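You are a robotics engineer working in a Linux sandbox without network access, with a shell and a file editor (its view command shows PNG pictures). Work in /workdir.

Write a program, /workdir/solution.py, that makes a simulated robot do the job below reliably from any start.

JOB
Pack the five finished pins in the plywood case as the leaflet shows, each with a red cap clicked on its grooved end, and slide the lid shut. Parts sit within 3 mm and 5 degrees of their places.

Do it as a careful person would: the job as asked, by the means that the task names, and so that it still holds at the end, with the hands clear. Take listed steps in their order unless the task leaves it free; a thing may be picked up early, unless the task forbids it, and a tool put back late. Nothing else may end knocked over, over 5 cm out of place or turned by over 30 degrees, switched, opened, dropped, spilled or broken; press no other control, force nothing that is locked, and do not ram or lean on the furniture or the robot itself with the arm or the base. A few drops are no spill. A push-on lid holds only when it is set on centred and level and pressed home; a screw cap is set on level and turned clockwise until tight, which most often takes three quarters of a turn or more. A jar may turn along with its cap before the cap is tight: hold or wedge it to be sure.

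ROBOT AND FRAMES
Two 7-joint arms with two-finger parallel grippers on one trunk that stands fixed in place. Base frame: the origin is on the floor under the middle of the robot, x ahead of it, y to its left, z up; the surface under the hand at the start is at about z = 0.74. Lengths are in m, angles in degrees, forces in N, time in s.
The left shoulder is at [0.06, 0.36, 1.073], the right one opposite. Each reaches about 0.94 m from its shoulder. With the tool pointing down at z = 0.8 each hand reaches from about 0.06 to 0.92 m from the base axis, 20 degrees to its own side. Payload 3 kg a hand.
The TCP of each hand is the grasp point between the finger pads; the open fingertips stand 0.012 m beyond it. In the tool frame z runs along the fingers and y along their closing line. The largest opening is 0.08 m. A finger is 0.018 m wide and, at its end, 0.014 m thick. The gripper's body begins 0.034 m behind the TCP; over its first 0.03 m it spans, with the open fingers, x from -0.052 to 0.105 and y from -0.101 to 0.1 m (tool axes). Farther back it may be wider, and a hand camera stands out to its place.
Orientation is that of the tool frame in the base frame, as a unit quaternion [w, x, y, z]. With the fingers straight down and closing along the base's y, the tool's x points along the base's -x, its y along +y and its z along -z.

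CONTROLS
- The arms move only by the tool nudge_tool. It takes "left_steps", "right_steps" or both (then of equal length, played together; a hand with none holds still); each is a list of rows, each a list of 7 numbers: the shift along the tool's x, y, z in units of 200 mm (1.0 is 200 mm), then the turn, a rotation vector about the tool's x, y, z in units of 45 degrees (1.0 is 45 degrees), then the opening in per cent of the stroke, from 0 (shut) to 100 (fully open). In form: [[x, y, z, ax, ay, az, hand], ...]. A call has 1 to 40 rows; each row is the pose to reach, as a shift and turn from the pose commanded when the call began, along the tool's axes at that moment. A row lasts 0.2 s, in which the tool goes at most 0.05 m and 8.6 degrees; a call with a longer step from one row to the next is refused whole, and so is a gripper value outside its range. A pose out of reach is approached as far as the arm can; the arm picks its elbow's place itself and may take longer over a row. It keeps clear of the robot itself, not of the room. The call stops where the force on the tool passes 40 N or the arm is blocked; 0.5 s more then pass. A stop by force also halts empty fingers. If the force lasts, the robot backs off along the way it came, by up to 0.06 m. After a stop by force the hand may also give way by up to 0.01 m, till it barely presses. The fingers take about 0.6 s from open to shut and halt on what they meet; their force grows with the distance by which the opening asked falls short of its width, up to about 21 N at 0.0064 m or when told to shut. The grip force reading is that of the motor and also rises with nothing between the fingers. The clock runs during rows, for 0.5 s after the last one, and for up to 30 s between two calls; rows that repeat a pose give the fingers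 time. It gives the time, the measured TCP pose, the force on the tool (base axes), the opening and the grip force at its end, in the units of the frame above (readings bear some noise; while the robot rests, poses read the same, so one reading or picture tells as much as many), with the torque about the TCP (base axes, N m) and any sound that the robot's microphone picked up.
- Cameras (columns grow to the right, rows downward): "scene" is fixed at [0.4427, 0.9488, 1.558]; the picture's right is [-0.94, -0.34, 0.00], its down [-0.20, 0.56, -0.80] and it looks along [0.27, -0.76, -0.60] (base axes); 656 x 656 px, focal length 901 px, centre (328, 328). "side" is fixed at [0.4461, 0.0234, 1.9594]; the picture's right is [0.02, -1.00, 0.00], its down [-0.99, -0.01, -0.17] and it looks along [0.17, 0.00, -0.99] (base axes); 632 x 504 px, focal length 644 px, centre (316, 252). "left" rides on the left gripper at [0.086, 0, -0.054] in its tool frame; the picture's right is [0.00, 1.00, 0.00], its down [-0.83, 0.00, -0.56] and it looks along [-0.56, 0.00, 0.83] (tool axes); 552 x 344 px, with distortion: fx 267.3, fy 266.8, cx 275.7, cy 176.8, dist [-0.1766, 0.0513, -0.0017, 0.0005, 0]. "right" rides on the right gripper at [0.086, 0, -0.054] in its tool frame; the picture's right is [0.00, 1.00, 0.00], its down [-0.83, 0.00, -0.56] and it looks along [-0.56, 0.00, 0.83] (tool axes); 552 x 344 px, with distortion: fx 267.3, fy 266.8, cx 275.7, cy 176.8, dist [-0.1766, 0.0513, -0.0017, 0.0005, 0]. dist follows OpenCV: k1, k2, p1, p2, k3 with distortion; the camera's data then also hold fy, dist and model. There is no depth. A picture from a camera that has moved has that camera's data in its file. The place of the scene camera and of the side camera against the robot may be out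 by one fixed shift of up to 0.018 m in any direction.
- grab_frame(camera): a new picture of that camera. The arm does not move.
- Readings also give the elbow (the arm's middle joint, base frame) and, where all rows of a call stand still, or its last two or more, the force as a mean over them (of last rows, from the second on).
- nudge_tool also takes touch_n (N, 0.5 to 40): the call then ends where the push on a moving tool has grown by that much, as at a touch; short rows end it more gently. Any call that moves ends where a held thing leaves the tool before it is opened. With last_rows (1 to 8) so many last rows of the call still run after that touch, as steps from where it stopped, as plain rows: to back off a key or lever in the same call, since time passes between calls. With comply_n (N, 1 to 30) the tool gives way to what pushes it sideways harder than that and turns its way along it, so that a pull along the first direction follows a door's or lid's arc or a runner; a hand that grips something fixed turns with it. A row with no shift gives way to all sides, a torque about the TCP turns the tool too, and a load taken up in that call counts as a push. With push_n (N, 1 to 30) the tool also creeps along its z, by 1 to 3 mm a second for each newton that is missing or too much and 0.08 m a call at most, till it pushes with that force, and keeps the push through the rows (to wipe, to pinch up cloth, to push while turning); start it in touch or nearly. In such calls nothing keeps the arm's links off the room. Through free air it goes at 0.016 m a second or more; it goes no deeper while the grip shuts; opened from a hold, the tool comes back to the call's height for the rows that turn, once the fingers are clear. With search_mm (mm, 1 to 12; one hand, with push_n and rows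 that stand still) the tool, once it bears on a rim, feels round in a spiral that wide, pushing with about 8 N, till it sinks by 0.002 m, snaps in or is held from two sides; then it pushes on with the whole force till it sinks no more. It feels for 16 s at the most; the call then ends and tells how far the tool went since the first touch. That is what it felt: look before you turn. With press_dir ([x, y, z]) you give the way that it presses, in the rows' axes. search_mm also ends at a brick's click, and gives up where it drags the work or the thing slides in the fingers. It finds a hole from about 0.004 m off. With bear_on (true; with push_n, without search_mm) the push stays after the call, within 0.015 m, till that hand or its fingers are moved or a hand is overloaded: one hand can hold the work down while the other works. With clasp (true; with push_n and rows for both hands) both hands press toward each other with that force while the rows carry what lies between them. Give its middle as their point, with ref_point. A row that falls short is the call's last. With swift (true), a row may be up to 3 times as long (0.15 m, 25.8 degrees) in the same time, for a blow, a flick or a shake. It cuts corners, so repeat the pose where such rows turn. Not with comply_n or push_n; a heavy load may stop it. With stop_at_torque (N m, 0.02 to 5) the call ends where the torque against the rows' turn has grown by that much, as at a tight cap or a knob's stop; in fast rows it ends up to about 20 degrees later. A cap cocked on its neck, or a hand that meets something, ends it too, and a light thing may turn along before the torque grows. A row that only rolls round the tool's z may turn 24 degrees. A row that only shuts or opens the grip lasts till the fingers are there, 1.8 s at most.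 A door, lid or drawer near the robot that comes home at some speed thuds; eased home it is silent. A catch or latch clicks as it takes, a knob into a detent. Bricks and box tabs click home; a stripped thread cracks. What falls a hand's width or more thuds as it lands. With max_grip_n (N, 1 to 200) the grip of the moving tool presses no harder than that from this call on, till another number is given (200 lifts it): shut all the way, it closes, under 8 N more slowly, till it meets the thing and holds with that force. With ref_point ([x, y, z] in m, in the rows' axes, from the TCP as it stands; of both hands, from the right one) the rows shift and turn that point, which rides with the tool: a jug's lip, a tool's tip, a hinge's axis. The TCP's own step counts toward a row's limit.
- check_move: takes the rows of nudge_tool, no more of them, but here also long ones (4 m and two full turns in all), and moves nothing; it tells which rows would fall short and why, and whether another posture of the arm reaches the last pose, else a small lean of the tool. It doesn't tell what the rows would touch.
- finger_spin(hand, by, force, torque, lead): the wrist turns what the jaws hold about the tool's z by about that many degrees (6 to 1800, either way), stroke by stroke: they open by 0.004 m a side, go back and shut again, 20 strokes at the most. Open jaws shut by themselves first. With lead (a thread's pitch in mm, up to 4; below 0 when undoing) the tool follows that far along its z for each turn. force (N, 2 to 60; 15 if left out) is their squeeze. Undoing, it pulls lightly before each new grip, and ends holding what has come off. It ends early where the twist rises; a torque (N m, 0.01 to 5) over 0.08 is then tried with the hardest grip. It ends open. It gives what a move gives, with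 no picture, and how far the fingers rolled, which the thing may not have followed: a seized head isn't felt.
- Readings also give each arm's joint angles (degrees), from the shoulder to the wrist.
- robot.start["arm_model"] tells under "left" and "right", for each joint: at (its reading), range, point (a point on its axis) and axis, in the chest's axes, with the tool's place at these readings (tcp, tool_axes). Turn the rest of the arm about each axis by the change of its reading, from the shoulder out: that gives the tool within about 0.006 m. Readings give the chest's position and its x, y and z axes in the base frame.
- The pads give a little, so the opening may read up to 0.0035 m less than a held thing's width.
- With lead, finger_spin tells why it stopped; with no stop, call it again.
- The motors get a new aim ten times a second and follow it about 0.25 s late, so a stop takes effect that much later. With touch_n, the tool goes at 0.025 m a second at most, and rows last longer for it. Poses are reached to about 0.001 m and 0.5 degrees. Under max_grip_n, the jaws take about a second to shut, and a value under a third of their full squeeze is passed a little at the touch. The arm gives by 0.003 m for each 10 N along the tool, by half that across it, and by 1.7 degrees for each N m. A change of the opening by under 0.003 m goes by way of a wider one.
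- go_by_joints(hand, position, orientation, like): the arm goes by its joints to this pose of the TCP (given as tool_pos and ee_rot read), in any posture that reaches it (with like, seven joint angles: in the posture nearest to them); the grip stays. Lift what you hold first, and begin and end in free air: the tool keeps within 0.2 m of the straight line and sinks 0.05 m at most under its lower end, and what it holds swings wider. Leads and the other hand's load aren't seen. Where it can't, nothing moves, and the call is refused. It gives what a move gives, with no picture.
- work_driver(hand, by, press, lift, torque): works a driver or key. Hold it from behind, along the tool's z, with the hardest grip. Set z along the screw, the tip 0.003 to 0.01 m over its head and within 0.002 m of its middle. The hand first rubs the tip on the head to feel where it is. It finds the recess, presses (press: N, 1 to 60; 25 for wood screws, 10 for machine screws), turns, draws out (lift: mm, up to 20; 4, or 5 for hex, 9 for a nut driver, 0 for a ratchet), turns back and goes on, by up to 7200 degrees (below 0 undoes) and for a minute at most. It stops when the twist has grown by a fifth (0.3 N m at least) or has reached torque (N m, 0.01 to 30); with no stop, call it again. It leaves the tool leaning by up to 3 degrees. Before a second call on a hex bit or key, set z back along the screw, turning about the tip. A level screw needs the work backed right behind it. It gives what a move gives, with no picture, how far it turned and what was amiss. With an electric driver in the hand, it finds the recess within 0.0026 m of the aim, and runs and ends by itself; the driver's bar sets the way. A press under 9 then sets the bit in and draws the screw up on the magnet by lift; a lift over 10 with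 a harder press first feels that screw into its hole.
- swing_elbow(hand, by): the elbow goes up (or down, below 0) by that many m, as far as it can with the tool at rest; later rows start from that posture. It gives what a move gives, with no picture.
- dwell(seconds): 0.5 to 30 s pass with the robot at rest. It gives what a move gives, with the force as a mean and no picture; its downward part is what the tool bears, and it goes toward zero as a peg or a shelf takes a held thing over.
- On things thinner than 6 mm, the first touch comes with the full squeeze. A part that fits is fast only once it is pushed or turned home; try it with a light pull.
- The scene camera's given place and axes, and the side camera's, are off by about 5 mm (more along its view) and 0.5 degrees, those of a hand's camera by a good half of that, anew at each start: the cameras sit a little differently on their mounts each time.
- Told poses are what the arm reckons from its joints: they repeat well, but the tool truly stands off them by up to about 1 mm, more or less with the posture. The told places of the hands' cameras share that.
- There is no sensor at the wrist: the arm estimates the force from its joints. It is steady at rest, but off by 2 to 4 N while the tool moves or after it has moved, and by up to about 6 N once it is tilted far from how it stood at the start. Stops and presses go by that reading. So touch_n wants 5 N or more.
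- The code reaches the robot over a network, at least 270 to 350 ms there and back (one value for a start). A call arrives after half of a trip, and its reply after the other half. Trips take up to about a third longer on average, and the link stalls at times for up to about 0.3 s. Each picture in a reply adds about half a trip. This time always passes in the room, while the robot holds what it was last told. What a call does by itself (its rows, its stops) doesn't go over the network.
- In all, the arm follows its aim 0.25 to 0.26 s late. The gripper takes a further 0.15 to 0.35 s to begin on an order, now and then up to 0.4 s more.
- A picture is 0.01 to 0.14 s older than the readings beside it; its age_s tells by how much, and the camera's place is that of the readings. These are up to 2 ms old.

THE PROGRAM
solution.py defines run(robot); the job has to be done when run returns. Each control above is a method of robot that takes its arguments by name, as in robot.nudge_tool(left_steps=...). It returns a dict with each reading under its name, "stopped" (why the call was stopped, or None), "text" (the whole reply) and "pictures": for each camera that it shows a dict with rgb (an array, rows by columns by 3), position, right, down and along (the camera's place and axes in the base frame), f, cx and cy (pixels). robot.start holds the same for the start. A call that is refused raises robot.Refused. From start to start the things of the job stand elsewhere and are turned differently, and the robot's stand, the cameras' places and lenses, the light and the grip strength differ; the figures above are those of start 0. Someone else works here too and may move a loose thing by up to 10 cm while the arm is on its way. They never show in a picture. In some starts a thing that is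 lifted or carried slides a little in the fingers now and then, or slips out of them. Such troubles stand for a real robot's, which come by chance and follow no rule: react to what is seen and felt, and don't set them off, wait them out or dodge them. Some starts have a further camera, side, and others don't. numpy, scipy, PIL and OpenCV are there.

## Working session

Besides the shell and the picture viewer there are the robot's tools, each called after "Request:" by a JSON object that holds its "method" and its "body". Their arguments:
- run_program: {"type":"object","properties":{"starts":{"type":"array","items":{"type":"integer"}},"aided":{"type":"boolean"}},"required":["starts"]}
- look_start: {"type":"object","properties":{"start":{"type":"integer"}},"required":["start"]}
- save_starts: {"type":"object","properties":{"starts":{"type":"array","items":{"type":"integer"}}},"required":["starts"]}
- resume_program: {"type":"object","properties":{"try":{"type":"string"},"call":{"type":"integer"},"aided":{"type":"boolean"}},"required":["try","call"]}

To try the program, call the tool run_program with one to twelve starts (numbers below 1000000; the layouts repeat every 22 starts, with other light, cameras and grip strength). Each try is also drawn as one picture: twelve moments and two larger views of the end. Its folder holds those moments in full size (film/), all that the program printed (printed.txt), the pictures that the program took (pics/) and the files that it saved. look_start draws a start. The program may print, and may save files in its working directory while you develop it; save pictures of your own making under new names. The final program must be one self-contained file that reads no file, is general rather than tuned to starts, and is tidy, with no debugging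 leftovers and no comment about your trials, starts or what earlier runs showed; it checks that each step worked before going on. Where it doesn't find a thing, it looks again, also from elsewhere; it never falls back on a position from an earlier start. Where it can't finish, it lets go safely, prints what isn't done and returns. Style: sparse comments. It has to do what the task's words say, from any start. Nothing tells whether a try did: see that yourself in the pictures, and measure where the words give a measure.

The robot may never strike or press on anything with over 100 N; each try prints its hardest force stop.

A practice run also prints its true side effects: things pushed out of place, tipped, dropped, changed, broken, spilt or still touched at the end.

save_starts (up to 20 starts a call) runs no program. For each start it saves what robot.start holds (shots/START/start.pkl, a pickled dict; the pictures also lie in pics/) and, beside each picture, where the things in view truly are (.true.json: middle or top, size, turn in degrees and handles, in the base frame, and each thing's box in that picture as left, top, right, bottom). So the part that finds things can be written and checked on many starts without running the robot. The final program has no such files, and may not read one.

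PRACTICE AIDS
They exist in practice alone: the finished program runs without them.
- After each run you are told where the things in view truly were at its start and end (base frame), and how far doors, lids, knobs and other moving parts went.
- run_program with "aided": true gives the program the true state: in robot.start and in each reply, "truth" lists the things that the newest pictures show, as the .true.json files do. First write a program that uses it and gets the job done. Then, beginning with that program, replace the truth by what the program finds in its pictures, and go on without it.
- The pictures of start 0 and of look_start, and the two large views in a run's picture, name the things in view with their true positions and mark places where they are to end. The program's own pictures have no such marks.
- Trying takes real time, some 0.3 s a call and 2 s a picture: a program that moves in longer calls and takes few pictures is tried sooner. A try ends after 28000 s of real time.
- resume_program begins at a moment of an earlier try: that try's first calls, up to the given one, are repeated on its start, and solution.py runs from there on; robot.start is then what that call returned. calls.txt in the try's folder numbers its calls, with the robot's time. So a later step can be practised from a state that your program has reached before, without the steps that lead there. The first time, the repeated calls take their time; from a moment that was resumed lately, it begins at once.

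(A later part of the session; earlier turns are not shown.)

```bash
cd /workdir && cat src/e_arm.py src/f_bench.py src/g_plans.py
```

```text
# ---------------------------------------------------------------- the arms

class Setback(Exception):
    """A step went wrong in a way that another attempt may mend."""


@dataclass
class Load:
    """What a hand holds: its pose in the tool's frame and its width between the fingers."""
    kind: str
    grip: np.ndarray
    width: float


HAND_BOXES = [((-24, -102, -50), (24, 102, -34)), ((-35, -104, -130), (35, 104, -50)), ((-53, -25, -130), (0, 25, -55)),
              ((0, -22, -130), (106, 22, -34)), ((-60, -60, -270), (60, 60, -130))]
FINGER_STEPS = [(15, -6, 12), (19, -12, -6), (23, -18, -12), (27, -34, -18)]
WRIST_BACK, WRIST_ASIDE, EASY_STRETCH, FULL_STRETCH = 207.0, 88.0, 692.0, 711.0


def clearance(tool, opening, points):
    """The least distance from the hand to the points."""
    points = points[np.linalg.norm(points - apply(tool, (0, 0, -90)), axis=1) < 180]
    if not len(points):
        return np.inf
    boxes = HAND_BOXES + [((-9.5, low, z0), (9.5, low + thick, z1)) for thick, z0, z1 in FINGER_STEPS
                          for low in (opening / 2, -opening / 2 - thick)]
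    low, high = np.moveaxis(np.array(boxes)[:, :, None], 1, 0)
    local = apply(inv(tool), points)
    beyond = np.maximum(low - local, local - high)
    return float((np.linalg.norm(beyond.clip(0), axis=2) + beyond.max(2).clip(None, 0)).min())


class Arm:
    def __init__(self, robot, side):
        self.robot, self.side, self.sign = robot, side, 1 if side == 'left' else -1
        self.model, self.chest = robot.start['arm_model'][side], shift(*1000 * np.array(robot.start['chest position']))
        self.chest[:3, :3] = np.array(robot.start['chest axes']).T
        self.shoulder = apply(self.chest, 1000 * np.array(self.model['point'][0]))
        self.mount, self.table, self.load, self.jaws = np.eye(4), None, None, 80.0
        self.read(robot.start)
        self.camera = inv(self.tool) @ Shot.told_pose(robot.start['pictures'].get(side) or self.picture())

    def read(self, reply):
        w, x, y, z = reply[self.side + '_ee_rot']
        self.tool = shift(*1000 * np.array(reply[self.side + '_tool_pos']))
        self.tool[:3, :3] = Rotation.from_quat([x, y, z, w]).as_matrix()
        self.opening, self.joints = 1000 * reply[self.side + '_width'], np.array(reply[self.side + '_joint angles'])
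        self.stopped, self.heard = reply.get('stopped'), str(reply.get('heard') or '')
        if self.load and self.opening < self.load.width - 3.5:
            kind, self.load = self.load.kind, None
            raise Setback(f'the {kind} left the fingers')

    def holding(self, pose):
        """The tool's pose that puts the load at a pose."""
        return pose @ inv(self.load.grip)

    def picture(self):
        return self.robot.grab_frame(camera=self.side)['pictures'][self.side]

    def look(self):
        picture = self.picture()
        self.tool = Shot.told_pose(picture) @ inv(self.camera)
        shot = Shot(picture, self.tool, self.opening, self.mount)
        if self.table is None:
            self.table = table_colour(shot)
        return shot

    def stretch(self, tool):
        """How far the wrist has to be from the shoulder for a pose."""
        x, y, z = apply(inv(tool), self.shoulder)
        return float(np.hypot(np.hypot(x, y) - WRIST_ASIDE, z + WRIST_BACK))

    def inward(self, tool):
        """How far a slanted tool points to the inside of the way from the shoulder to the wrist."""
        x, y, _ = apply(tool, (0, 0, -WRIST_BACK)) - self.shoulder
        return float(self.sign * np.degrees(np.arctan2(y, x) - np.arctan2(tool[1, 2], tool[0, 2])))

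    def wound_up(self):
        return bool(np.abs(self.joints[[0, 2]]).max() > 70)

    def play(self, steps, **options):
        rows = [[*map(float, step / [200, 200, 200, 45, 45, 45]), self.jaws / 0.8] for step in steps]
        self.read(self.robot.nudge_tool(**{self.side + '_steps': rows}, **options))

    def move(self, *poses, step=42.0, touch=None, **options):
        """Go straight through the poses. False if a touch that was felt for ended it."""
        path, last = [], self.tool
        for pose in poses:
            gap = untwist(inv(last) @ pose)
            count = int(max(np.linalg.norm(gap[:3]) / step, np.linalg.norm(gap[3:]) / 7.5)) + 1
            path += [blend(last, pose, (k + 1) / count) for k in range(count)]
            last = pose
        if touch:
            options['touch_n'] = touch
        else:
            path += [last] * 2
        while path:
            steps = [untwist(inv(self.tool) @ pose) for pose in path[:40]]
            count = next((k for k, s in enumerate(steps) if np.linalg.norm(s[3:]) > 160), len(steps))
            self.play(steps[:count], **options)
            if self.stopped and touch:
                return False
            miss = untwist(inv(self.tool) @ path[count - 1])
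            if self.stopped or np.linalg.norm(miss[:3]) > 7 or np.linalg.norm(miss[3:]) > 4:
                raise Setback(f'the {self.side} arm did not get there ({self.stopped})')
            path = path[count:]
        return True

    def settle(self, goal, within=0.3):
        for _ in range(4):
            miss = untwist(inv(self.tool) @ goal)
            if np.linalg.norm(miss[:2]) < within and abs(miss[2]) < 3 * within and np.abs(miss[3:]).max() < within:
                return
            self.move(goal, step=15)

    def set_jaws(self, opening):
        self.jaws = float(opening)
        if opening:
            self.load = None
        self.play([np.zeros(6)])

    def close_on(self, load):
        self.set_jaws(0)
        if abs(self.opening - load.width + 0.5) > 2:
            raise Setback(f'the fingers did not close on the {load.kind}')
        self.load = load

    def let_go(self, wider, back=40.0):
        self.set_jaws(self.opening + wider)
        self.move(self.tool @ shift(z=-15), self.within_reach(self.tool @ shift(z=-back)), step=20)

    def within_reach(self, pose):
        inward = unit(np.r_[(self.shoulder - pose[:3, 3])[:2], 0])
        return shift(*1.3 * inward * max(0.0, self.stretch(pose) - FULL_STRETCH + 8)) @ pose

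    def rise(self, level):
        if self.tool[2, 3] < level - 1:
            self.move(self.within_reach(raised(self.tool, level - self.tool[2, 3])))

    def yaw_and_lean(self, tool):
        """A pose as a yaw within the wrist's range and a lean from pointing down."""
        up = -tool[:3, 2]
        lean = unit(np.cross([0, 0, 1], up)) * np.degrees(np.arccos(up[2].clip(-1, 1)))
        middle = -60 * self.sign
        return (heading(turn(*-lean) @ tool @ DOWN) - middle + 180) % 360 - 180 + middle, lean

    def travel(self, goal, level):
        """Up to the level, across with the wrist turning the way it can, and down to the goal."""
        start, end = (pose[:3, 3].clip([-np.inf, -np.inf, level], None) for pose in (self.tool, goal))
        (yaw0, lean0), (yaw1, lean1) = self.yaw_and_lean(self.tool), self.yaw_and_lean(goal)
        parts = np.linspace(0, 1, int(abs(yaw1 - yaw0) / 60) + 2)
        across = [at(start + t * (end - start), turn(*lean0 + t * (lean1 - lean0)) @ turn(z=yaw0 + t * (yaw1 - yaw0)) @ DOWN)
                  for t in parts]
        self.move(*map(self.within_reach, across[int(self.tool[2, 3] >= level):]), goal)

    def forward(self, joints):
        pose = shift(*1000 * np.array(self.model['tcp']))
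        pose[:3, :3] = np.array(self.model['tool_axes']).T
        for point, axis, change in list(zip(self.model['point'], self.model['axis'], joints - self.model['at']))[::-1]:
            hinge = shift(*1000 * np.array(point))
            pose = hinge @ turn(*change * unit(np.array(axis))) @ inv(hinge) @ pose
        return self.chest @ pose

    def swing(self, goal, posture, hops=2):
        """Change the arm's posture by its joints, in hops along the straight way to the goal."""
        start, first = self.tool[:3, 3], self.joints
        for part in np.arange(1, hops + 1) / hops:
            like = first + part * (np.array(posture) - first)
            pose = goal if part == 1 else at(start + part * (goal[:3, 3] - start), self.forward(like))
            x, y, z, w = Rotation.from_matrix(pose[:3, :3]).as_quat()
            try:
                self.read(self.robot.go_by_joints(hand=self.side, position=(pose[:3, 3] / 1000).tolist(),
                                                  orientation=[w, x, y, z], like=like.tolist()))
            except self.robot.Refused as refusal:
                if hops > 4:
                    raise Setback(f'the {self.side} arm cannot change its posture ({refusal})') from None
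                return self.swing(goal, posture, hops + 1)
            if self.stopped:
                raise Setback(f'the {self.side} arm did not get there ({self.stopped})')


# ---------------------------------------------------------------- what is where

KIT = {'case': 1, 'block': 1, 'lid': 1, 'beech comb': 2, 'black comb': 2, 'cap': 5}


class Bench:
    """The things on the table, the pins left in the block and the parts packed in the case."""

    def __init__(self):
        self.standing, self.packed, self.stock = [], [], dict(KIT)
        self.holes, self.capped = list(HOLE_PITCH * np.arange(2, -3, -1)), False

    def all(self, kind):
        return [thing for thing in self.standing if thing.kind == kind]

    def one(self, kind):
        return self.all(kind)[0]

    def pins(self):
        return [Thing('capped pin' if self.capped and k == 0 else 'pin', block.pose @ shift(0, y, PIN_FOOT))
                for block in self.all('block') for k, y in enumerate(self.holes)]

    def around(self, thing=None):
        contents = [Thing(part.kind, case.pose @ part.pose) for case in self.all('case') for part in self.packed]
        return [other for other in self.standing if other is not thing] + self.pins() + contents

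    def cloud(self, thing=None):
        return np.concatenate([np.zeros((0, 3))] + [other.cloud() for other in self.around(thing)])

    def lacks(self, kinds):
        return [kind for kind in kinds if len(self.all(kind)) < self.stock[kind]]

    def forget(self, kinds):
        self.standing = [thing for thing in self.standing if thing.kind not in kinds]

    def collect(self, shot, table, kinds):
        for kind in self.lacks(kinds):
            found = find(shot, table, kind, (740, shot.pose[1, 3] / 2), 380, self.around())
            self.standing += found[:self.stock[kind] - len(self.all(kind))]

    def confirm(self, arm, thing, slack=4.0, shot=None):
        """Correct a thing's place by a picture; a Setback if it is not there or thereabouts."""
        shot, others, kind = shot or arm.look(), self.around(thing), thing.kind
        turns, guesses = kind != 'cap', [thing.pose @ shift(y=y) for y in ((0, -10, 10, -20, 20) if 'comb' in kind else [0])]
        seen = [fit(shot, kind, guess, (6, 6, 0, 0, 0, 4 * turns), (slack, slack, 0, 0, 0, turns * slack / 2), others=others)
                for guess in guesses]
        if max(found.score for found in seen) < SEARCHES[kind].least + 0.15:
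            seen += find(shot, arm.table, kind, thing.pose[:2, 3], 120, [t for t in self.standing if t is not thing])[:1]
        best = max(seen, key=lambda found: found.score)
        if best.score < SEARCHES[kind].least:
            raise Setback(f'the {kind} is not where it was')
        thing.pose = best.pose

    def level(self, start, end):
        """A height at which a hand clears everything between two poses."""
        points = self.cloud()
        way = np.linspace(start[:2, 3], end[:2, 3], 12)
        near = np.linalg.norm(points[:, None, :2] - way, axis=2).min(1) < 150
        return points[near, 2].max(initial=TABLE) + 60


# ---------------------------------------------------------------- plans

Grasp = namedtuple('Grasp', 'merit tool opening load')
WIDTHS = {'case': 8.75, 'lid': 16.0, 'beech comb': 12.0, 'black comb': 12.0, 'cap': 17.0, 'capped pin': 12.0}
SEATS = {'beech comb': FLOOR, 'black comb': 27.0}
NOTCHES = PITCH * np.array([2, -2, 1, -1, 0])
LID_SEAT = shift(INNER_X - 83.5, 0, LEDGE)
HOOK_DEPTH, HOOK_GAP = 6.5, 2.5
PIN_GRIP = shift(z=7) @ turn(y=90) @ shift(z=-82)


def across(arm, x, y, z):
    """The tool pointing down, closing along x, with its camera on the arm's own side."""
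    return shift(x, y, z) @ turn(z=-90 * arm.sign) @ DOWN


def comb_hold(arm, kind, offset=PITCH / 2):
    return across(arm, 0, offset * arm.sign, SHAPES[kind].size[2] + 2)


def holds(arm, kind):
    """Ways to hold a thing: cost, the tool's pose on it before and after closing, opening."""
    if kind == 'cap':
        for yaw, lean, opening in product(range(-180, 61, 15), (0, 12, -12), (38, 27)):
            tool = shift(z=17) @ turn(z=yaw) @ turn(y=lean) @ DOWN
            yield abs(yaw + 15) / 60 + abs(lean) / 3 + 2 * (opening < 30), tool, tool, opening
    elif kind == 'case':
        yield 0, across(arm, -83.6, 0, 48), across(arm, -83.6, 0, 48), 32
    elif kind == 'lid':
        yield 0, across(arm, HANDLE_X, 0, 20), across(arm, HANDLE_X, 0, 20), 40
    else:
        for offset, lean, opening in product((PITCH / 2, 1.5 * PITCH), (0, 4, 8), (32, 21)):
            tool = comb_hold(arm, kind, offset)
            leaning = shift(z=13) @ turn(y=-lean) @ shift(z=-13) @ tool
            yield offset / 6 + lean / 3 + 2 * (opening < 30), leaning, tool, opening


def best_grasp(arm, thing, obstacles):
    """The roomiest grasp in reach, or None."""
    grasps = []
    for cost, open_pose, shut_pose, opening in holds(arm, thing.kind):
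        tool = thing.pose @ open_pose
        if arm.stretch(tool) <= EASY_STRETCH + 6:
            room = clearance(tool, opening, obstacles)
            if room > 1:
                load = Load(thing.kind, inv(shut_pose), WIDTHS[thing.kind])
                grasps.append(Grasp(min(room, 10) - cost, tool, opening, load))
    return max(grasps, key=lambda grasp: grasp.merit, default=None)


def pin_seat(y):
    return shift(-76, y, PIN_LEVEL) @ turn(y=90) @ turn(z=180)


def pin_release(y):
    """Where a pin is let go. By the walls the hand leans inward, and the pin rolls down the notch."""
    outer = np.sign(y) * (abs(y) > 1.5 * PITCH)
    return shift(0, -3.5 * outer, 2 + 2 * abs(outer)) @ pin_seat(y) @ turn(z=18 * outer)


def work_tools(left, right):
    """The poses, in the case's frame, that ask most of each arm."""
    return ([(left, pin_release(y) @ inv(PIN_GRIP)) for y in NOTCHES[:4]]
            + [(arm, shift(SLOT_X, 0, SEATS[kind]) @ comb_hold(arm, kind))
               for arm, kind in ((left, 'black comb'), (right, 'beech comb'))])


def workable(bench, tools, pose, slack=0.0):
    if abs(heading(pose)) > 25 + slack or any(arm.stretch(pose @ tool) > EASY_STRETCH - 4 + slack for arm, tool in tools):
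        return False
    pins = np.concatenate([np.zeros((0, 3))] + [pin.cloud() for pin in bench.pins()])
    return all(clearance(pose @ tool, 16, pins) >= 14 - slack for _, tool in tools)


def in_the_way(things, start, end):
    """The things that hinder the case's slide or would be boxed in by it."""
    size, way = SHAPES['case'].size, [slid(start, end, part) for part in (0.2, 0.4, 0.6, 0.8)]
    return [thing for thing in things if any(covers(pose, size, thing.cloud(), 6) for pose in way)
            or covers(end, size, thing.cloud(), 42 if thing.kind == 'cap' else 10)]


def work_place(bench, tools):
    """Where both arms reach all of the case, and the things that have to make way."""
    case, best = bench.one('case'), (1e4, None, None)
    others = [thing for thing in bench.standing if thing is not case]
    places = [on_table(*place) for place in product(range(630, 731, 10), range(-120, 61, 10), range(-24, 25, 6))]
    efforts = [np.abs(untwist(inv(pose) @ case.pose)) @ [0.25, 0.5, 0, 0, 0, 1.5] for pose in places]
    for effort, pose in sorted(zip(efforts, places), key=lambda pair: pair[0]):
        if effort < best[0] and workable(bench, tools, pose):
            blockers = in_the_way(others, case.pose, pose)
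            cost = effort + sum({'block': 1e4, 'lid': 200}.get(thing.kind, 60) for thing in blockers)
            best = min(best, (cost, pose, blockers), key=lambda plan: plan[0])
    if best[1] is None:
        raise Setback('there is no room for the case within reach')
    return best[1:]


def free_spot(bench, arm, thing, case_goal):
    """A place for a thing, out of the case's way, from which it can be taken again."""
    case, size, others = bench.one('case'), SHAPES[thing.kind].size, bench.cloud(thing)
    obstacles = np.r_[others, Thing('case', case_goal).cloud()]
    yaws = (0,) if thing.kind == 'cap' else (0, -20, 20, -40, 40)
    spots = [on_table(x, arm.sign * y, yaw) for x in range(560, 831, 15) for y in range(60, 481, 15) for yaw in yaws]
    for margin in (30, 15):
        for spot in sorted(spots, key=lambda spot: apart(spot, thing.pose) + abs(heading(spot))):
            there = Thing(thing.kind, spot)
            if (not covers(spot, size, obstacles, margin) and there.cloud()[:, 0].min() > 545
                    and not in_the_way([there], case.pose, case_goal)):
                hold = arm.holding(spot)
                if arm.stretch(hold) < EASY_STRETCH and clearance(hold, 38, obstacles) > 5:
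                    return spot
    raise Setback(f'there is no room for the {thing.kind}')


def hook(comb, along, skew, pitch, gap=0.0):
    """Open fingers swung forward, their tips behind a comb's top edge; with a skew, only the farther one."""
    edge = shift(6 + gap, along, SHAPES[comb.kind].size[2])
    return comb.pose @ edge @ pitched(skew, pitch) @ shift(9, -40 * np.sign(skew), HOOK_DEPTH / np.cos(np.radians(pitch)) - 12)


def best_hook(arm, comb, obstacles):
    """The easiest hook. At a pitch over 42 degrees the wrist would come down on things."""
    spots = (-12, 12, -48, 48) if comb.kind == 'beech comb' else (0, -12, 12, -28, 28, -48, 48)
    ways = [*product((0, -16, 16, -28, 28), [0], (30, 36, 42)), *product(spots, (-20, 20, -28, 28, -36, 36), (36, 42))]
    plans = []
    for along, skew, pitch in ways:
        tool = hook(comb, along, skew, pitch, HOOK_GAP)
        if arm.stretch(tool) <= FULL_STRETCH and arm.inward(tool) < 27 and clearance(tool, 80, obstacles) > 0.5:
            strain = max(0.0, arm.stretch(tool) - EASY_STRETCH) ** 2 / 8 + max(0.0, arm.inward(tool) - 10)
            plans.append((strain + abs(along) * (0.7 if skew else 0.15) + abs(skew) / 3 + pitch / 10, along, skew, pitch))
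    if not plans:
        raise Setback(f'the {comb.kind} is out of reach')
    return min(plans)[1:]


def rake_goal(arm, comb, along, obstacles):
    """A near place on the robot's side of a comb where it can be grasped."""
    best = (-np.inf, None)
    for x, y, yaw in product(range(10, 161, 5), (0, -20, 20), (0, -8, 8, -16, 16)):
        cost = x / 15 + abs(y) / 20 + abs(yaw) / 10
        if max(abs(y), abs(yaw)) > x / 3 or 8 - cost < best[0]:
            continue
        there = Thing(comb.kind, shift(-x, y) @ comb.pose @ turn(z=yaw))
        grasp = best_grasp(arm, Thing(comb.kind, shift(x=4) @ there.pose), obstacles)
        if (grasp and not covers(there.pose, SHAPES[comb.kind].size, obstacles, 4) and best_grasp(arm, there, obstacles)
                and clearance(hook(there, along, 0, 30), 80, obstacles) > 3):
            best = max(best, (grasp.merit - cost, there.pose), key=lambda plan: plan[0])
    if best[1] is None:
        raise Setback(f'there is no room for the {comb.kind} within reach')
    return best[1]
```

```bash
cd /workdir && cat src/h_job.py; cat dev/debug.py; cat tools/build.sh tools/tr.sh tools/dev.py tools/see.py tools/ed.py
```

```text
# ---------------------------------------------------------------- the job

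# Hand poses for looking: x, y toward the arm's own side, height, yaw toward that side.
CASE_VIEWS = [(660, 20, 290, 0), (740, 110, 230, 75), (790, 150, 230, 145)]
TABLE_VIEWS = [(800, 330, 260, 90), (545, 240, 280, 0), (660, 20, 290, 0), (760, 260, 290, 10), (600, 330, 260, 90),
               (700, 400, 300, 50), (700, 200, 260, 150)]
SIDE_POSTURE, LAYING_POSTURE = (-35, 55, 40, 105, 135, 50, -25), (22, 60, 13, 70, -15, 51, -142)
REST_POSTURE, SWING_LEVEL = (0, -10, 0, 135, 0, 55, 0), TABLE + 290


class Job:
    def __init__(self, robot):
        self.left, self.right, self.bench = Arm(robot, 'left'), Arm(robot, 'right'), Bench()
        self.sides = {self.right: ('case', 'lid', 'beech comb'), self.left: ('block', 'black comb', 'cap')}
        self.tools, self.home = work_tools(self.left, self.right), None

    def steps(self):
        yield 'find the parts', self.find_parts
        for slot in (SLOT_X, -SLOT_X):
            yield 'put in a beech comb', lambda: self.pack_comb(self.right, 'beech comb', slot)
        for notch in NOTCHES:
            yield 'cap a pin', self.cap_pin
            yield 'put in a pin', lambda: self.pack_pin(notch)
        for slot in (SLOT_X, -SLOT_X):
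            yield 'put in a black comb', lambda: self.pack_comb(self.left, 'black comb', slot)
        yield 'slide the lid shut', self.shut_lid

    def attempt(self, step):
        for tries in range(6):
            try:
                if tries:
                    self.regroup()
                return step()
            except Setback as setback:
                print(f'Setback: {setback}.')
        raise Setback('too many setbacks')

    # ------------------------------------------------------------ moving and looking

    def park(self, arm):
        goal = on_table(500, 480 * arm.sign) @ shift(z=310) @ DOWN
        if apart(arm.tool, goal) > 10:
            arm.travel(goal, TABLE + 280)
        if arm.wound_up():
            arm.swing(goal, REST_POSTURE, 1)

    def go(self, arm, goal, level=None):
        self.park(self.left if arm is self.right else self.right)
        if arm.wound_up():
            self.park(arm)
        arm.travel(goal, level or self.bench.level(arm.tool, goal))

    def view(self, arm, x, y, height, yaw):
        if not arm.load:
            arm.jaws = 80.0
        self.go(arm, on_table(x, arm.sign * y, -arm.sign * yaw) @ shift(z=height) @ DOWN, TABLE + 225)
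        return arm.look()

    def calibrate(self, arm):
        arm.mount = np.eye(4)
        shots = [self.view(arm, *view) for view in CASE_VIEWS]
        for shot in shots:
            for seen in find(shot, arm.table, 'case', (760, 0), 300)[:1]:
                mount, case, scatter = calibrate(shots, seen.pose)
                if case.score > 0.65 and scatter < 0.6:
                    arm.mount = mount
                    self.bench.forget(['case'])
                    self.bench.standing.append(case)
                    return
        raise Setback('the case is not plain to see')

    def survey(self, arm, kinds):
        self.bench.forget(kinds)
        for view in TABLE_VIEWS:
            if self.bench.lacks(kinds):
                self.bench.collect(self.view(arm, *view), arm.table, kinds)
        for kind in self.bench.lacks(kinds):
            raise Setback(f'a {kind} is not to be seen')

    def find_parts(self):
        for arm in (self.left, self.right):
            self.calibrate(arm)
            self.survey(arm, [kind for kind in self.sides[arm] if kind != 'case'])
        self.home = self.bench.one('case').pose

    def regroup(self):
        """Draw back and see anew where everything is."""
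        for arm in (self.left, self.right):
            if not arm.load and arm.jaws == 0:
                arm.set_jaws(arm.opening + 6)
            arm.rise(TABLE + 200)
            self.upright(arm)
        if self.home is not None:
            self.bench.forget(KIT)
            for arm in (self.right, self.left):
                self.survey(arm, self.sides[arm])

    def upright(self, arm):
        if arm.tool[2, 2] > -0.5:
            arm.rise(SWING_LEVEL)
            arm.swing(at((690, 100, SWING_LEVEL), pitched(0, 0)), LAYING_POSTURE)

    def check_load(self, arm, shot):
        """Measure how the load sits between the fingers."""
        seen = fit_held(shot, arm.load.kind, arm.load.grip)
        if seen.score < 0.5:
            raise Setback(f'the {seen.kind} is not to be seen in the fingers')
        arm.load.grip = inv(arm.tool) @ seen.pose

    # ------------------------------------------------------------ taking and putting down

    def grasp(self, arm, thing):
        """Look at a thing from just above it and close the fingers on it."""
        for _ in range(3):
            grasp = best_grasp(arm, thing, self.bench.cloud(thing))
            if not grasp:
                raise Setback(f'the {thing.kind} cannot be grasped where it is')
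            before, arm.jaws = thing.pose, grasp.opening
            self.go(arm, grasp.tool @ shift(z=-50))
            self.bench.confirm(arm, thing, 6)
            if apart(before, thing.pose) < 4:
                break
        tool = thing.pose @ inv(before) @ grasp.tool
        arm.move(tool @ shift(z=-28))
        if not arm.move(tool, step=5, touch=10):
            raise Setback(f'the fingers met something by the {thing.kind}')
        arm.close_on(grasp.load)

    def take(self, arm, thing):
        self.grasp(arm, thing)
        self.bench.standing.remove(thing)
        self.bench.stock[thing.kind] -= 1
        arm.move(raised(arm.tool, 40), step=20)

    def fetch(self, arm, kind):
        if arm.load:
            return
        for _ in range(6):
            grasps = [(best_grasp(arm, thing, self.bench.cloud(thing)), thing) for thing in self.bench.all(kind)]
            if any(grasp for grasp, _ in grasps):
                return self.take(arm, max(grasps, key=lambda pair: pair[0].merit if pair[0] else -np.inf)[1])
            if 'comb' in kind:
                self.rake(arm, min(self.bench.all(kind), key=lambda comb: comb.pose[0, 3]))
        raise Setback(f'no {kind} can be grasped')

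    def put_down(self, arm, spot):
        kind = arm.load.kind
        self.go(arm, arm.holding(raised(spot, 15)))
        arm.move(arm.holding(spot), step=4, touch=8)
        arm.let_go(10)
        self.bench.standing.append(Thing(kind, spot))
        self.bench.stock[kind] += 1

    def rake(self, arm, comb):
        """Draw a comb that is out of reach nearer with the tips of the open fingers."""
        arm.jaws = 80.0
        self.go(arm, shift(-45, 0, 65) @ hook(comb, *best_hook(arm, comb, self.bench.cloud())))
        self.bench.confirm(arm, comb, 6)
        along, skew, pitch = best_hook(arm, comb, self.bench.cloud())
        start = hook(comb, along, skew, pitch, HOOK_GAP)
        arm.move(shift(-20, 0, 50) @ start, raised(start, 22))
        if not arm.move(start, step=5, touch=8):
            raise Setback(f'the fingers met something behind the {comb.kind}')
        if skew:
            arm.move(hook(comb, along, skew, pitch, -32), step=4, touch=20)
            share = 32 / (1 + (along / 45) ** 2)
            comb.pose = comb.pose @ shift(x=-share) @ turn(z=np.degrees(share * along / 45 ** 2))
        else:
            goal = rake_goal(arm, comb, along, self.bench.cloud(comb))
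            way = [hook(Thing(comb.kind, slid(comb.pose, goal, t)), along, 0, pitch + t * (30 - pitch)) for t in (0, 0.3, 0.6, 1)]
            arm.move(*way, step=5, touch=20)
            comb.pose = goal
        arm.move(shift(2, 0, 3) @ arm.tool, raised(arm.tool, 50), shift(-45, 0, 70) @ arm.tool, step=20)
        self.bench.confirm(arm, comb, 8)

    def bring_case(self):
        """Slide the case to where both arms reach all of it."""
        for _ in range(3):
            case = self.bench.one('case')
            if workable(self.bench, self.tools, case.pose, 8):
                return case
            goal, blockers = work_place(self.bench, self.tools)
            for thing in blockers:
                arm = self.left if thing.kind in self.sides[self.left] else self.right
                self.take(arm, thing)
                self.put_down(arm, free_spot(self.bench, arm, thing, goal))
            arm = self.left if self.right.load else self.right
            self.grasp(arm, case)
            self.home = case.pose if not self.bench.packed else self.home
            arm.move(raised(arm.holding(goal), 0.5), step=12)
            arm.let_go(20)
            case.pose = goal
            arm.move(goal @ across(arm, -30, 0, 130))
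            self.bench.confirm(arm, case, 12)
        raise Setback('the case does not stay within reach')

    # ------------------------------------------------------------ the leaflet's steps

    def check_packed(self, arm, kind, seat):
        """Look whether a part that was let go sits in its place."""
        case, shot, part = self.bench.one('case'), arm.look(), Thing(kind, seat)
        others = self.bench.around()
        self.bench.packed.append(part)
        self.bench.confirm(arm, case, 6, shot)
        if kind == 'capped pin':
            seen = fit(shot, kind, case.pose @ seat, (1, 2, 4, 1, 1, 0), (0, 0, 5, 0, 0, 0), shift(z=75), others)
        else:
            seen = fit(shot, kind, case.pose @ seat, (0.3, 0.7, 6, 4, 0.5, 0.2), (0, 0, 8, 6, 0, 0), others=others)

    def pack_comb(self, arm, kind, slot):
        case = self.bring_case()
        self.fetch(arm, kind)
        self.go(arm, arm.holding(case.pose @ shift(slot, 0, RIM + 25)))
        shot = arm.look()
        self.check_load(arm, shot)
        self.bench.confirm(arm, case, shot=shot)

        def by_end(gap, height, tilt=0.0):
            end = shift(slot, arm.sign * (INNER_Y - gap), height) @ turn(x=-arm.sign * tilt)
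            return arm.holding(case.pose @ end @ shift(y=-arm.sign * 84.5))

        # One end goes in first and keeps nudging its wall, so that the other clears rim and ledge.
        low = 28.0 if kind == 'black comb' else 42.0
        tilt = np.degrees(np.arcsin((RIM + 7 - low) / 169))
        overhang = 16 * np.sin(np.radians(tilt))
        levelling = [by_end(overhang * (1 - t) - 2 - t, low - t, tilt * (1 - t)) for t in np.linspace(0, 1, 4)]
        arm.move(by_end(overhang + 2.5, RIM + 6, tilt), step=15)
        arm.move(by_end(overhang + 2.5, 42, tilt), by_end(overhang + 1.5, low, tilt), *levelling,
                 by_end(-2.4, low - 2), by_end(-2.4, SEATS[kind] - 3), step=3, touch=16)
        height = apply(arm.tool @ arm.load.grip, (0, 0, 0))[2] - TABLE
        if height > SEATS[kind] + 2.5:
            raise Setback(f'the {kind} does not go down in its slot')
        arm.let_go(8, 60)
        arm.move(raised(arm.tool, 40), case.pose @ shift(slot - 20, 0, 135) @ DOWN)
        self.check_packed(arm, kind, shift(slot, 0, SEATS[kind]))

    def cap_pin(self):
        arm, bench = self.left, self.bench
        self.fetch(arm, 'cap')
        block = bench.one('block')
        facing = turn(z=heading(block.pose) - 15 - arm.yaw_and_lean(arm.holding(np.eye(4)))[0])
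        pin = bench.pins()[0]

        def over_pin(height):
            return arm.holding(at(apply(pin.pose, (0, 0, PIN_LENGTH + height)), facing))

        self.go(arm, over_pin(24))
        shot = arm.look()
        bench.confirm(arm, block, shot=shot)
        self.check_load(arm, shot)
        pin = fit(shot, 'pin', bench.pins()[0].pose, (1, 1, 0, 1.5, 1.5, 0), (0, 0, 0, 2, 2, 0), others=[block])
        arm.move(over_pin(5), step=10)
        arm.settle(over_pin(5))
        arm.move(over_pin(-18), step=5, touch=12)
        if 'snap' not in arm.heard:
            raise Setback('the cap did not click')
        arm.let_go(10)
        bench.capped = True

    def side_pose(self, pin):
        obstacles = np.concatenate([t.cloud() for t in self.bench.around() if apart(t.pose, pin.pose) > 3 or t.kind == 'block'])
        tools = [at(pin.pose[:3, 3], turn(z=azimuth + 180)) @ inv(PIN_GRIP) for azimuth in (-50, -60, -40, -70, -30)]
        return max(tools, key=lambda tool: min(4, *[clearance(tool @ shift(z=-back), 36, obstacles) for back in (0, 45)]))

    def draw_pin(self):
        """Take the capped pin out of the block from the side and turn it level."""
        arm, bench = self.left, self.bench
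        ready = self.side_pose(bench.pins()[0]) @ shift(z=-45)
        arm.jaws = 36.0
        arm.rise(SWING_LEVEL)
        arm.swing(raised(ready, SWING_LEVEL - ready[2, 3]), SIDE_POSTURE)
        arm.move(ready)
        pin = fit(arm.look(), 'capped pin', bench.pins()[0].pose, (3, 3, 0.5, 1.5, 1.5, 0), (3, 3, 0, 0, 0, 0), others=bench.all('block'))
        tool = at(ready[:3, 3] + apply(pin.pose, (0, 0, 82)) - apply(bench.pins()[0].pose, (0, 0, 82)), ready) @ shift(z=45)
        arm.move(tool @ shift(z=-25))
        if not arm.move(tool, step=5, touch=10):
            raise Setback('the fingers met something by the pin')
        arm.close_on(Load('capped pin', PIN_GRIP, WIDTHS['capped pin']))
        arm.move(raised(arm.tool, 35), step=10)
        bench.holes, bench.capped = bench.holes[1:], False
        self.upright(arm)

    def pack_pin(self, notch):
        arm = self.left
        case = self.bring_case()
        if not arm.load:
            self.draw_pin()
        self.go(arm, arm.holding(case.pose @ raised(pin_release(notch), 65)))
        shot = arm.look()
        self.check_load(arm, shot)
        self.bench.confirm(arm, case, shot=shot)
        release = arm.holding(case.pose @ pin_release(notch))
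        arm.move(raised(release, 38), step=15)
        arm.settle(raised(release, 38), 0.5)
        if not arm.move(release, step=5, touch=8):
            raise Setback('the hand met something on the way into the case')
        arm.let_go(3.7, 65)
        self.check_packed(arm, 'capped pin', pin_seat(notch))

    def shut_lid(self):
        arm, bench = self.right, self.bench
        case = self.bring_case()
        self.fetch(arm, 'lid')

        def by_nose(x, height, dip=0.0):
            return arm.holding(case.pose @ shift(x, 0, LEDGE + height) @ turn(y=dip) @ shift(x=-83.5))

        self.go(arm, by_nose(150, 60))
        shot = arm.look()
        self.check_load(arm, shot)
        lid = Thing('lid', arm.tool @ arm.load.grip)
        bench.standing.append(lid)
        bench.confirm(arm, case, shot=shot)
        bench.standing.remove(lid)
        arm.move(by_nose(-83, 40), by_nose(-83, 10, 2))
        arm.move(by_nose(-83, -1, 2), step=4)
        arm.move(by_nose(-68, -0.5, 2), by_nose(-55, 0.5), by_nose(INNER_X + 2, 0.5), step=5, touch=20)
        self.check_lid(arm)
        pushes = [slid(case.pose, self.home, part) for part in np.linspace(1, 0, 21)]
        back = next((pose for pose in pushes if arm.stretch(pose @ inv(case.pose) @ arm.tool) < EASY_STRETCH), case.pose)
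        arm.move(back @ inv(case.pose) @ arm.tool, step=8)
        case.pose = back
        arm.let_go(16, 70)
        self.check_lid(arm)

    def check_lid(self, arm):
        case, shot = self.bench.one('case'), arm.look()
        self.bench.packed.append(Thing('lid', LID_SEAT))
        self.bench.confirm(arm, case, 6, shot)
        self.bench.packed.pop()
        lid = fit(shot, 'lid', case.pose @ LID_SEAT, (6, 1, 1, 0.5, 0.5, 0.5), (8, 0, 0, 0, 0, 0), others=[case])


def run(robot):
    job = Job(robot)
    steps = job.steps()
    for name, step in steps:
        try:
            job.attempt(step)
        except Setback:
            print('Not done: ' + ', '.join([name] + [later for later, _ in steps]) + '.')
            break
    for arm in (job.left, job.right):
        try:
            arm.rise(TABLE + 200)
        except Setback as setback:
            print(f'Setback: {setback}.')


import pickle as _pk, sys as _sys, time as _time
np.set_printoptions(precision=1, suppress=True, linewidth=220)
_LOG = []; _OUT = open('trace.txt', 'w'); _N = [0]
def _where(depth=2):
    f = _sys._getframe(depth); names = []
    while f and len(names) < 3:
        n = f.f_code.co_name
        if not n.startswith(('_', '<')) and n not in ('move', 'play', 'read', 'attempt'): names.append(n)
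        f = f.f_back
    return '<'.join(names)
def note(*a):
    print(*a, file=_OUT); _OUT.flush()
def _show(p): return np.r_[p[:3, 3] - [0, 0, TABLE], untwist(p)[3:]]
_read, _look, _fit = Arm.read, Arm.look, fit
def _r(self, reply):
    _N[0] += 1
    try: _read(self, reply)
    finally:
        y, l = self.yaw_and_lean(self.tool)
        note('%3d %5.1f' % (_N[0] - 2, reply['time_s']), self.side[0], _where(), self.tool[:3, 3] - [0, 0, TABLE], 'yaw %.1f' % y, l[:2], 'w %.1f' % self.opening,
             'F', np.array(reply[self.side + '_contact_force']), 'q', *self.joints.round().astype(int), self.heard, (self.stopped or '')[:130])
def _l(self):
    before = self.tool; shot = _look(self); _N[0] += 1
    shot.number = _N[0] - 2
    _LOG.append(dict(n=shot.number, side=self.side, opening=self.opening, mount=self.mount, table=self.table, truth=_TRUTH[0], where=_where(), fits=[]))
    shot.entry = _LOG[-1]
    note('%3d LOOK' % shot.number, self.side[0], _where(), 'drift', untwist(inv(before) @ self.tool)[:3])
    return shot
_TRUTH = [None]
def _p(self):
    r = self.robot.grab_frame(camera=self.side); _TRUTH[0] = r.get('truth'); return r['pictures'][self.side]
Arm.picture = _p
_NAMES = {'case': ('case', 29), 'lid': ('lid', 12), 'beech comb': ('beech', 10), 'black comb': ('black', 8.5), 'cap': ('cap', 9), 'pin': ('pin', 75), 'capped pin': ('pin', 75)}
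def _true(t):
    if not _TRUTH[0] or t.kind not in _NAMES: return ''
    name, h = _NAMES[t.kind]; c = apply(t.pose, (0, 0, h))
    T = [o for o in _TRUTH[0] if name in o['name']]
    if not T: return ''
    o = min(T, key=lambda o: np.linalg.norm(1000 * np.array(o['centre']) - c))
    return 'ERR %s tilt %s' % (c - 1000 * np.array(o['centre']), o['tilt']) + ('' if 'pin' in t.kind or t.kind == 'cap' else ' yaw %.1f' % (heading(t.pose) - o['yaw'] - 90))
def fit(shot, kind, guess, *a, **k):
    t = _fit(shot, kind, guess, *a, **k)
    if _sys._getframe(1).f_code.co_name == 'fit_held': return t
    return _tell(shot, t, guess)
_fit_held = fit_held
_fh = lambda: 0
def _held(shot, kind, grip):
    t = _fit_held(shot, kind, grip); ab = inv(grip) @ shift(z=4)
    return _tell(shot, t, shot.tool @ grip, ab)
fit_held = _held
def _tell(shot, t, guess, ab=np.eye(4)):
    kind = t.kind
    if hasattr(shot, 'entry'): shot.entry['fits'].append((t.kind, t.pose, t.score))
    note('      fit', _where(3), kind, _show(t.pose), 'd', untwist(inv(guess @ ab) @ t.pose @ ab), '%.2f' % t.score, _true(t))
    return t
Arm.read, Arm.look = _r, _l
_print = print
def print(*a, **k):
    if 'file' not in k: _print('[%d]' % (_N[0] - 2), *a); _print('#####', *a, file=_OUT)
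    else: _print(*a, **k)
_run = run
def run(robot):
    try: _run(robot)
    finally: _pk.dump(_LOG, open('log.pkl', 'wb'))
#!/bin/bash
# build.sh final | build.sh [extra dev files]
cd /workdir
if [ "$1" = final ]; then cat src/[a-z]_*.py > solution.py; else cat src/[a-z]_*.py "$@" dev/debug.py > solution.py; fi
python3 -m py_compile solution.py && wc -l solution.py
#!/bin/bash
# tr.sh rundir [from] [to] : compact trace
awk -v a=${2:-0} -v b=${3:-99999} '$1 ~ /^[0-9]+$/ {n=$1} n>=a && n<=b' $1/trace.txt | sed 's/  */ /g; s/<run//g; s/stopped in row/STOP/; s/\[ /[/g; s/-0\. /0 /g; s/\. / /g' | cut -c1-${W:-175}
import sys,json,glob,pickle,os,time
sys.path.insert(0,'/workdir/tools')
_src=''.join(open(f).read() for f in sorted(glob.glob('/workdir/src/[a-z]_*.py')))
exec(compile(_src,'solution','exec'))
from montage import montage
np.set_printoptions(precision=2,suppress=True,linewidth=200)
NOM=np.eye(4); NOM[:3,3]=[86,0,-54]
def _nom():
    s=pickle.load(open('/workdir/shots/0/start.pkl','rb')); p=s['pictures']['right']
    tool=tpose(s,'right'); return inv(tool)@Shot(p,tool,80,np.eye(4)).told
def tpose(r,h):
    q=r[h+'_ee_rot']; T=shift(*1000*np.array(r[h+'_tool_pos'])); T[:3,:3]=Rotation.from_quat([*q[1:],q[0]]).as_matrix(); return T
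NOM=_nom()
def shot_file(f,opening=80,mount=np.eye(4)):
    p=json.load(open(f.replace('.png','.json'))); p['rgb']=cv2.imread(f)[:,:,::-1].copy()
    return Shot(p,Shot.told_pose(p)@inv(NOM),opening,mount)
def shot_log(e,mount=np.eye(4)):
    t,h,x=e; return Shot(x['pictures'][h],tpose(x['reading'],h),1000*x['reading'][h+'_width'],mount)
def draw(shot,things,k=3,box=None,gamma=0.7,others=()):
    im=cv2.resize((255*(shot.lens['rgb'][:,:,::-1]/255.)**gamma).astype(np.uint8),None,fx=k,fy=k,interpolation=cv2.INTER_CUBIC)
    allp=[]
    for t in things:
        _,px,n,_,_=shot.outline(SHAPES[t.kind],t.pose,others); allp.append(px)
        for q in px: cv2.circle(im,tuple(int(z) for z in ((q+0.5)*k-0.5).round()),1 if k>2 else 0,(255,255,0),-1)
        if len(px) and box is None: cv2.putText(im,'%s %.2f'%(t.kind[:5],t.score),tuple(int(z) for z in px.min(0)*k),0,0.45,(0,255,255),1)
    if box=='auto':
        a=np.concatenate(allp); box=[*np.maximum(a.min(0)-10,0).astype(int),*(a.max(0)+10).astype(int)]
    return im if box is None else im[box[1]*k:box[3]*k,box[0]*k:box[2]*k]
def show(p): return np.r_[p[:3,3]-[0,0,TABLE],untwist(p)[3:]]
def tile(ims,out,cols):
    H=max(i.shape[0] for i in ims);W=max(i.shape[1] for i in ims)
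    ims=[np.pad(i,((0,H-i.shape[0]),(0,W-i.shape[1]),(0,0))) for i in ims]
    while len(ims)%cols: ims.append(np.zeros_like(ims[0]))
    cv2.imwrite(out,np.vstack([np.hstack(ims[i:i+cols]) for i in range(0,len(ims),cols)]))
def run_shots(d):
    L=pickle.load(open(d+'/log.pkl','rb')); fs=[f for f in sorted(glob.glob(d+'/pics/*.png'),key=lambda f:int(os.path.basename(f).split('_')[0])) if not os.path.basename(f).startswith('000')]
    fs=fs[len(fs)-len(L):] if len(fs)>=len(L) else fs
    out=[]
    for e,f in zip(L,fs):
        e=dict(e); e['file']=f; out.append(e)
    return out
def shot_of(e,mount=None): 
    s=shot_file(e['file'],e['opening'],e['mount'] if mount is None else mount); return s
NM={'plywood case':'case','sliding plywood lid':'lid','beech comb':'beech comb','black comb':'black comb','red end cap':'cap'}
def true_things(n):
    from layouts import truth
    ts=truth(n%22); T=[Thing(NM[o['name']],on_table(1000*o['centre'][0],1000*o['centre'][1],o['yaw']+90),1) for o in ts if o['name'] in NM]
    P=[o for o in ts if 'pin' in o['name']]; T.append(Thing('block',on_table(*1000*np.mean([o['centre'][:2] for o in P],0),P[0]['yaw']+90),1))
    return T
from dev import *
ims=[]; k=int(os.environ.get('K',2))
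for a in sys.argv[1:]:
    if not a.isdigit(): E={e['n']:e for e in run_shots('/workdir/runs/'+a)}; name=a; continue
    n=int(a); e=E[min(E,key=lambda m:abs(m-n))]; s=shot_of(e)
    im=draw(s,[] if os.environ.get('RAW') else [Thing(*f) for f in e['fits']],k); cv2.putText(im,name+' '+str(e['n']),(5,20),0,0.6,(0,255,255),2); ims.append(im)
tile(ims,'/workdir/view/a.png',int(os.environ.get('C',2)))
def sub(f,a,b,c=1):
    f='/workdir/'+f; s=open(f).read(); assert a in s,(f,a); open(f,'w').write(s.replace(a,b,c))
def between(f,a,b,new):
    f='/workdir/'+f; s=open(f).read(); i=s.index(a); j=s.index(b,i) if b else len(s); open(f,'w').write(s[:i]+new+s[j:])
```

```bash
cd /workdir && cat tools/plan_test.py tools/held_test.py tools/stats.py dev/x_ins.py; ls runs; ls runs/015_start3 runs/015_start3/film | head -40
```

```text
from dev import *
import layouts
class R:
    start=pickle.load(open('/workdir/shots/0/start.pkl','rb'))
ims=[]
lean=lambda t:np.degrees(np.arccos(np.clip(-t[2,2],-1,1)))
for n in (map(int,sys.argv[1:]) if sys.argv[1:] else range(22)):
    t0=time.time()
    job=Job(R); b=job.bench; b.standing=true_things(n); case=b.one('case')
    try:
        goal,bl=work_place(b,job.tools)
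    except Setback as e: print(n,e); continue
    out=f'{n} {show(case.pose)[[0,1,5]].round().astype(int)}->{show(goal)[[0,1,5]].round().astype(int)} {[t.kind for t in bl] or ""}'
    ex=[(apply(goal,loop((-88,88),(-95,95),0))/1000,(0,160,0))]
    for t in bl:
        arm=job.left if t.kind in job.sides[job.left] else job.right
        g=best_grasp(arm,t,b.cloud(t))
        if not g: out+=' NOGRASP'; continue
        out+=' %.0f '%g.merit
        arm.load=g.load; t.pose=free_spot(b,arm,t,goal); arm.load=None
        s=SHAPES[t.kind].size/2; ex.append((apply(t.pose,loop((-s[0],s[0]),(-s[1],s[1]),0))/1000,(255,0,255)))
    case.pose=goal
    def combs(arm,kind):
        o=''
        for k in range(2):
          try:
            for _ in range(6):
                G=[(best_grasp(arm,t,b.cloud(t)),t) for t in b.all(kind)]
                if any(g for g,_ in G): break
                t=min(b.all(kind),key=lambda c:c.pose[0,3]); 
                al,sk,p=best_hook(arm,t,b.cloud()); o+=' [%d %d %d s%.0f i%.0f'%(al,sk,p,arm.stretch(hook(t,al,sk,p,HOOK_GAP)),arm.inward(hook(t,al,sk,p,HOOK_GAP)))
                if sk:
                    share = 32 / (1 + (al / 45) ** 2); gl=t.pose @ shift(x=-share) @ turn(z=np.degrees(share * al / 45 ** 2))
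                else: gl=rake_goal(arm,t,al,b.cloud(t))
                o+=' d%.0f]'%apart(gl,t.pose); t.pose=gl
                ex.append((apply(t.pose,loop((-6,6),(-84,84),0))/1000,(255,0,255)))
            g,t=max(G,key=lambda p:p[0].merit if p[0] else -99); o+=' %.0f/l%.0f'%(g.merit,lean(g.tool)); b.standing.remove(t)
          except Setback as e: o+=' '+str(e).upper(); b.standing.remove(t)
        return o
    out+=combs(job.right,'beech comb')+' |'
    for k in range(5):
        G=[(best_grasp(job.left,t,b.cloud(t)),t) for t in b.all('cap')]
        g,t=max(G,key=lambda p:p[0].merit if p[0] else -99); out+=' %.0f'%g.merit if g else ' NOCAP'; b.standing.remove(t)
        tool=job.side_pose(b.pins()[0]); ob=np.concatenate([t.cloud() for t in b.around() if apart(t.pose,b.pins()[0].pose)>3 or t.kind=='block'])
        az,c=np.degrees(np.arctan2(tool[1,2],tool[0,2])),min(clearance(tool@shift(z=-k),36,ob) for k in (0,45))
        if abs(az+50)>1 or c<4: out+='(%.0f,%.0f)'%(az,c)
        b.holes=b.holes[1:]
    out+=' |'+combs(job.left,'black comb')
    print(out,'%.0fs'%(time.time()-t0),flush=True); ims.append(layouts.draw(layouts.truth(n),extra=ex))
montage(ims,'/workdir/view/plans.png',4,500)
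from dev import *
class L: sign=1
class Rr: sign=-1
NAMES={'lid':('lid',12),'beech comb':('beech',10),'black comb':('black',8.5),'cap':('cap',9),'capped pin':('pin',75)}
def nominal(kind,side):
    a=L if side=='left' else Rr
    if 'comb' in kind: return inv(comb_hold(a,kind))
    if kind=='capped pin': return PIN_GRIP
    if kind=='cap': return inv(shift(z=17)@DOWN)
    return inv(across(a,HANDLE_X,0,20))
kinds=os.environ.get('KINDS','comb,pin,cap,lid').split(',')
for d in sys.argv[1:]:
    for e in run_shots('/workdir/runs/'+d):
        w=e['where'].split('<')[0]
        if w not in ('pack_comb','pack_pin','cap_pin','shut_lid','check_load'): continue
        f=[f for f in e['fits'] if f[0] in NAMES]
        if not f or f[0][0].split()[-1] not in kinds: continue
        kind=f[0][0]; s=shot_of(e); g=nominal(kind,e["side"]); g=g if not (kind=="black comb" and abs(apply(inv(s.tool)@f[0][1],(0,0,0))[0]+48)<8) else inv(comb_hold(L,kind,48)); t0=time.time(); t=fit_held(s,kind,g); dt=time.time()-t0
        name,h=NAMES[kind]; c=apply(t.pose,(0,0,h)); o=min([o for o in e['truth'] if name in o['name']],key=lambda o:np.linalg.norm(1000*np.array(o['centre'])-c))
        ab=inv(g)@shift(z=4)
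        print(d[4:],e['n'],kind[-4:],untwist(inv(s.tool@g@ab)@t.pose@ab).round(1),'%.2f (%.2f)'%(t.score,f[0][2]),'E',(c-1000*np.array(o['centre'])).round(1),o['tilt'],'%.1fs'%dt)
import sys,re,glob,collections,numpy as np
np.set_printoptions(precision=1,suppress=True,linewidth=200)
D=collections.defaultdict(list)
for d in sys.argv[1:]:
  for f in glob.glob(f'/workdir/runs/{d}*/trace.txt'):
    last=None
    for l in open(f):
        m=re.match(r'\s+fit (\S+) ([a-z ]+) \[(.*?)\] d \[(.*?)\] ([0-9.]+)',l)
        if not m or m[1].startswith(('find','calib','hunt','search')): last=None; continue
        key=('<'.join(m[1].split('<')[:2]),m[2]); v=[*map(float,m[4].split()),float(m[5])]
        if key==last:
            if v[6]>D[key][-1][6]: D[key][-1]=v
        else: D[key].append(v)
        last=key
for k,v in sorted(D.items()):
    v=np.array(v); print(*k,len(v),'score',np.percentile(v[:,6],[0,10,50]).round(2).tolist(),'lo',v[:,:6].min(0),'hi',v[:,:6].max(0))


def run(robot):
    arm, other = Arm(robot, 'left'), Arm(robot, 'right')
    arm.mount, other.mount = twist(np.array([1.74, 0.14, -1.48, 0.06, 0.23, -0.14])), twist(np.array([-1.61, 0.3, 0.77, -0.14, -0.02, 0.03]))
    arm.jaws = 0.0
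    kind, slot = 'black comb', SLOT_X
    case = Thing('case', on_table(680.25, -58.69, 6.66))
    arm.load = Load(kind, inv(arm.tool) @ shift(715.56, -54.19, TABLE + 78.98) @ turn(3.08, -0.12, 6.02), 12)
    other.travel(case.pose @ shift(45, -250, 60) @ pitched(90, 35) @ turn(z=0), TABLE + 200) if 0 else None
    def by_end(gap, height, tilt=0.0):
        end = shift(slot, arm.sign * (INNER_Y - gap), height) @ turn(x=-arm.sign * tilt)
        return arm.holding(case.pose @ end @ shift(y=-arm.sign * 84.5))
    low = 28.0
    tilt = np.degrees(np.arcsin((RIM + 7 - low) / 169))
    overhang = 16 * np.sin(np.radians(tilt))
    levelling = [by_end(overhang * (1 - t) - 2 - t, low - t, tilt * (1 - t)) for t in np.linspace(0, 1, 7)]
    arm.move(by_end(overhang + 2.5, RIM + 6, tilt), step=15)
    for p in [by_end(overhang + 2.5, 42, tilt), by_end(overhang + 1.5, low, tilt), *levelling]:
        ok = arm.move(p, step=3, touch=16)
        s = arm.look()
        c = fit(s, 'case', case.pose, (6, 6, 0, 0, 0, 4), (6, 6, 0, 0, 0, 3), others=[Thing(kind, arm.tool @ arm.load.grip)])
        note('   ', [(o['centre'], o['yaw'], o['tilt'], o['foot_top_z']) for o in _TRUTH[0] if 'black' in o['name'] and o['centre'][1] < 0.1 or 'case' in o['name']])
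        if not ok: break
003_start12
004_start0
005_start0
006_start0
007_start0
008_start0
009_start0
010_start1
010_start13
010_start17
010_start20
010_start8
010_start9
011_start0
012_start0
013_start1
013_start10
013_start17
013_start9
014_start1
014_start10
014_start2
014_start20
015_start10
015_start2
015_start20
015_start3
015_start4
015_start5
016_start3
017_start3
runs/015_start3:
calls.txt
film
film.png
log.pkl
pics
printed.txt
solution.py
trace.txt

runs/015_start3/film:
00_0s.png
01_24s.png
02_66s.png
03_99s.png
04_125s.png
05_177s.png
06_228s.png
07_317s.png
08_394s.png
09_492s.png
10_683s.png
11_720s.png
```

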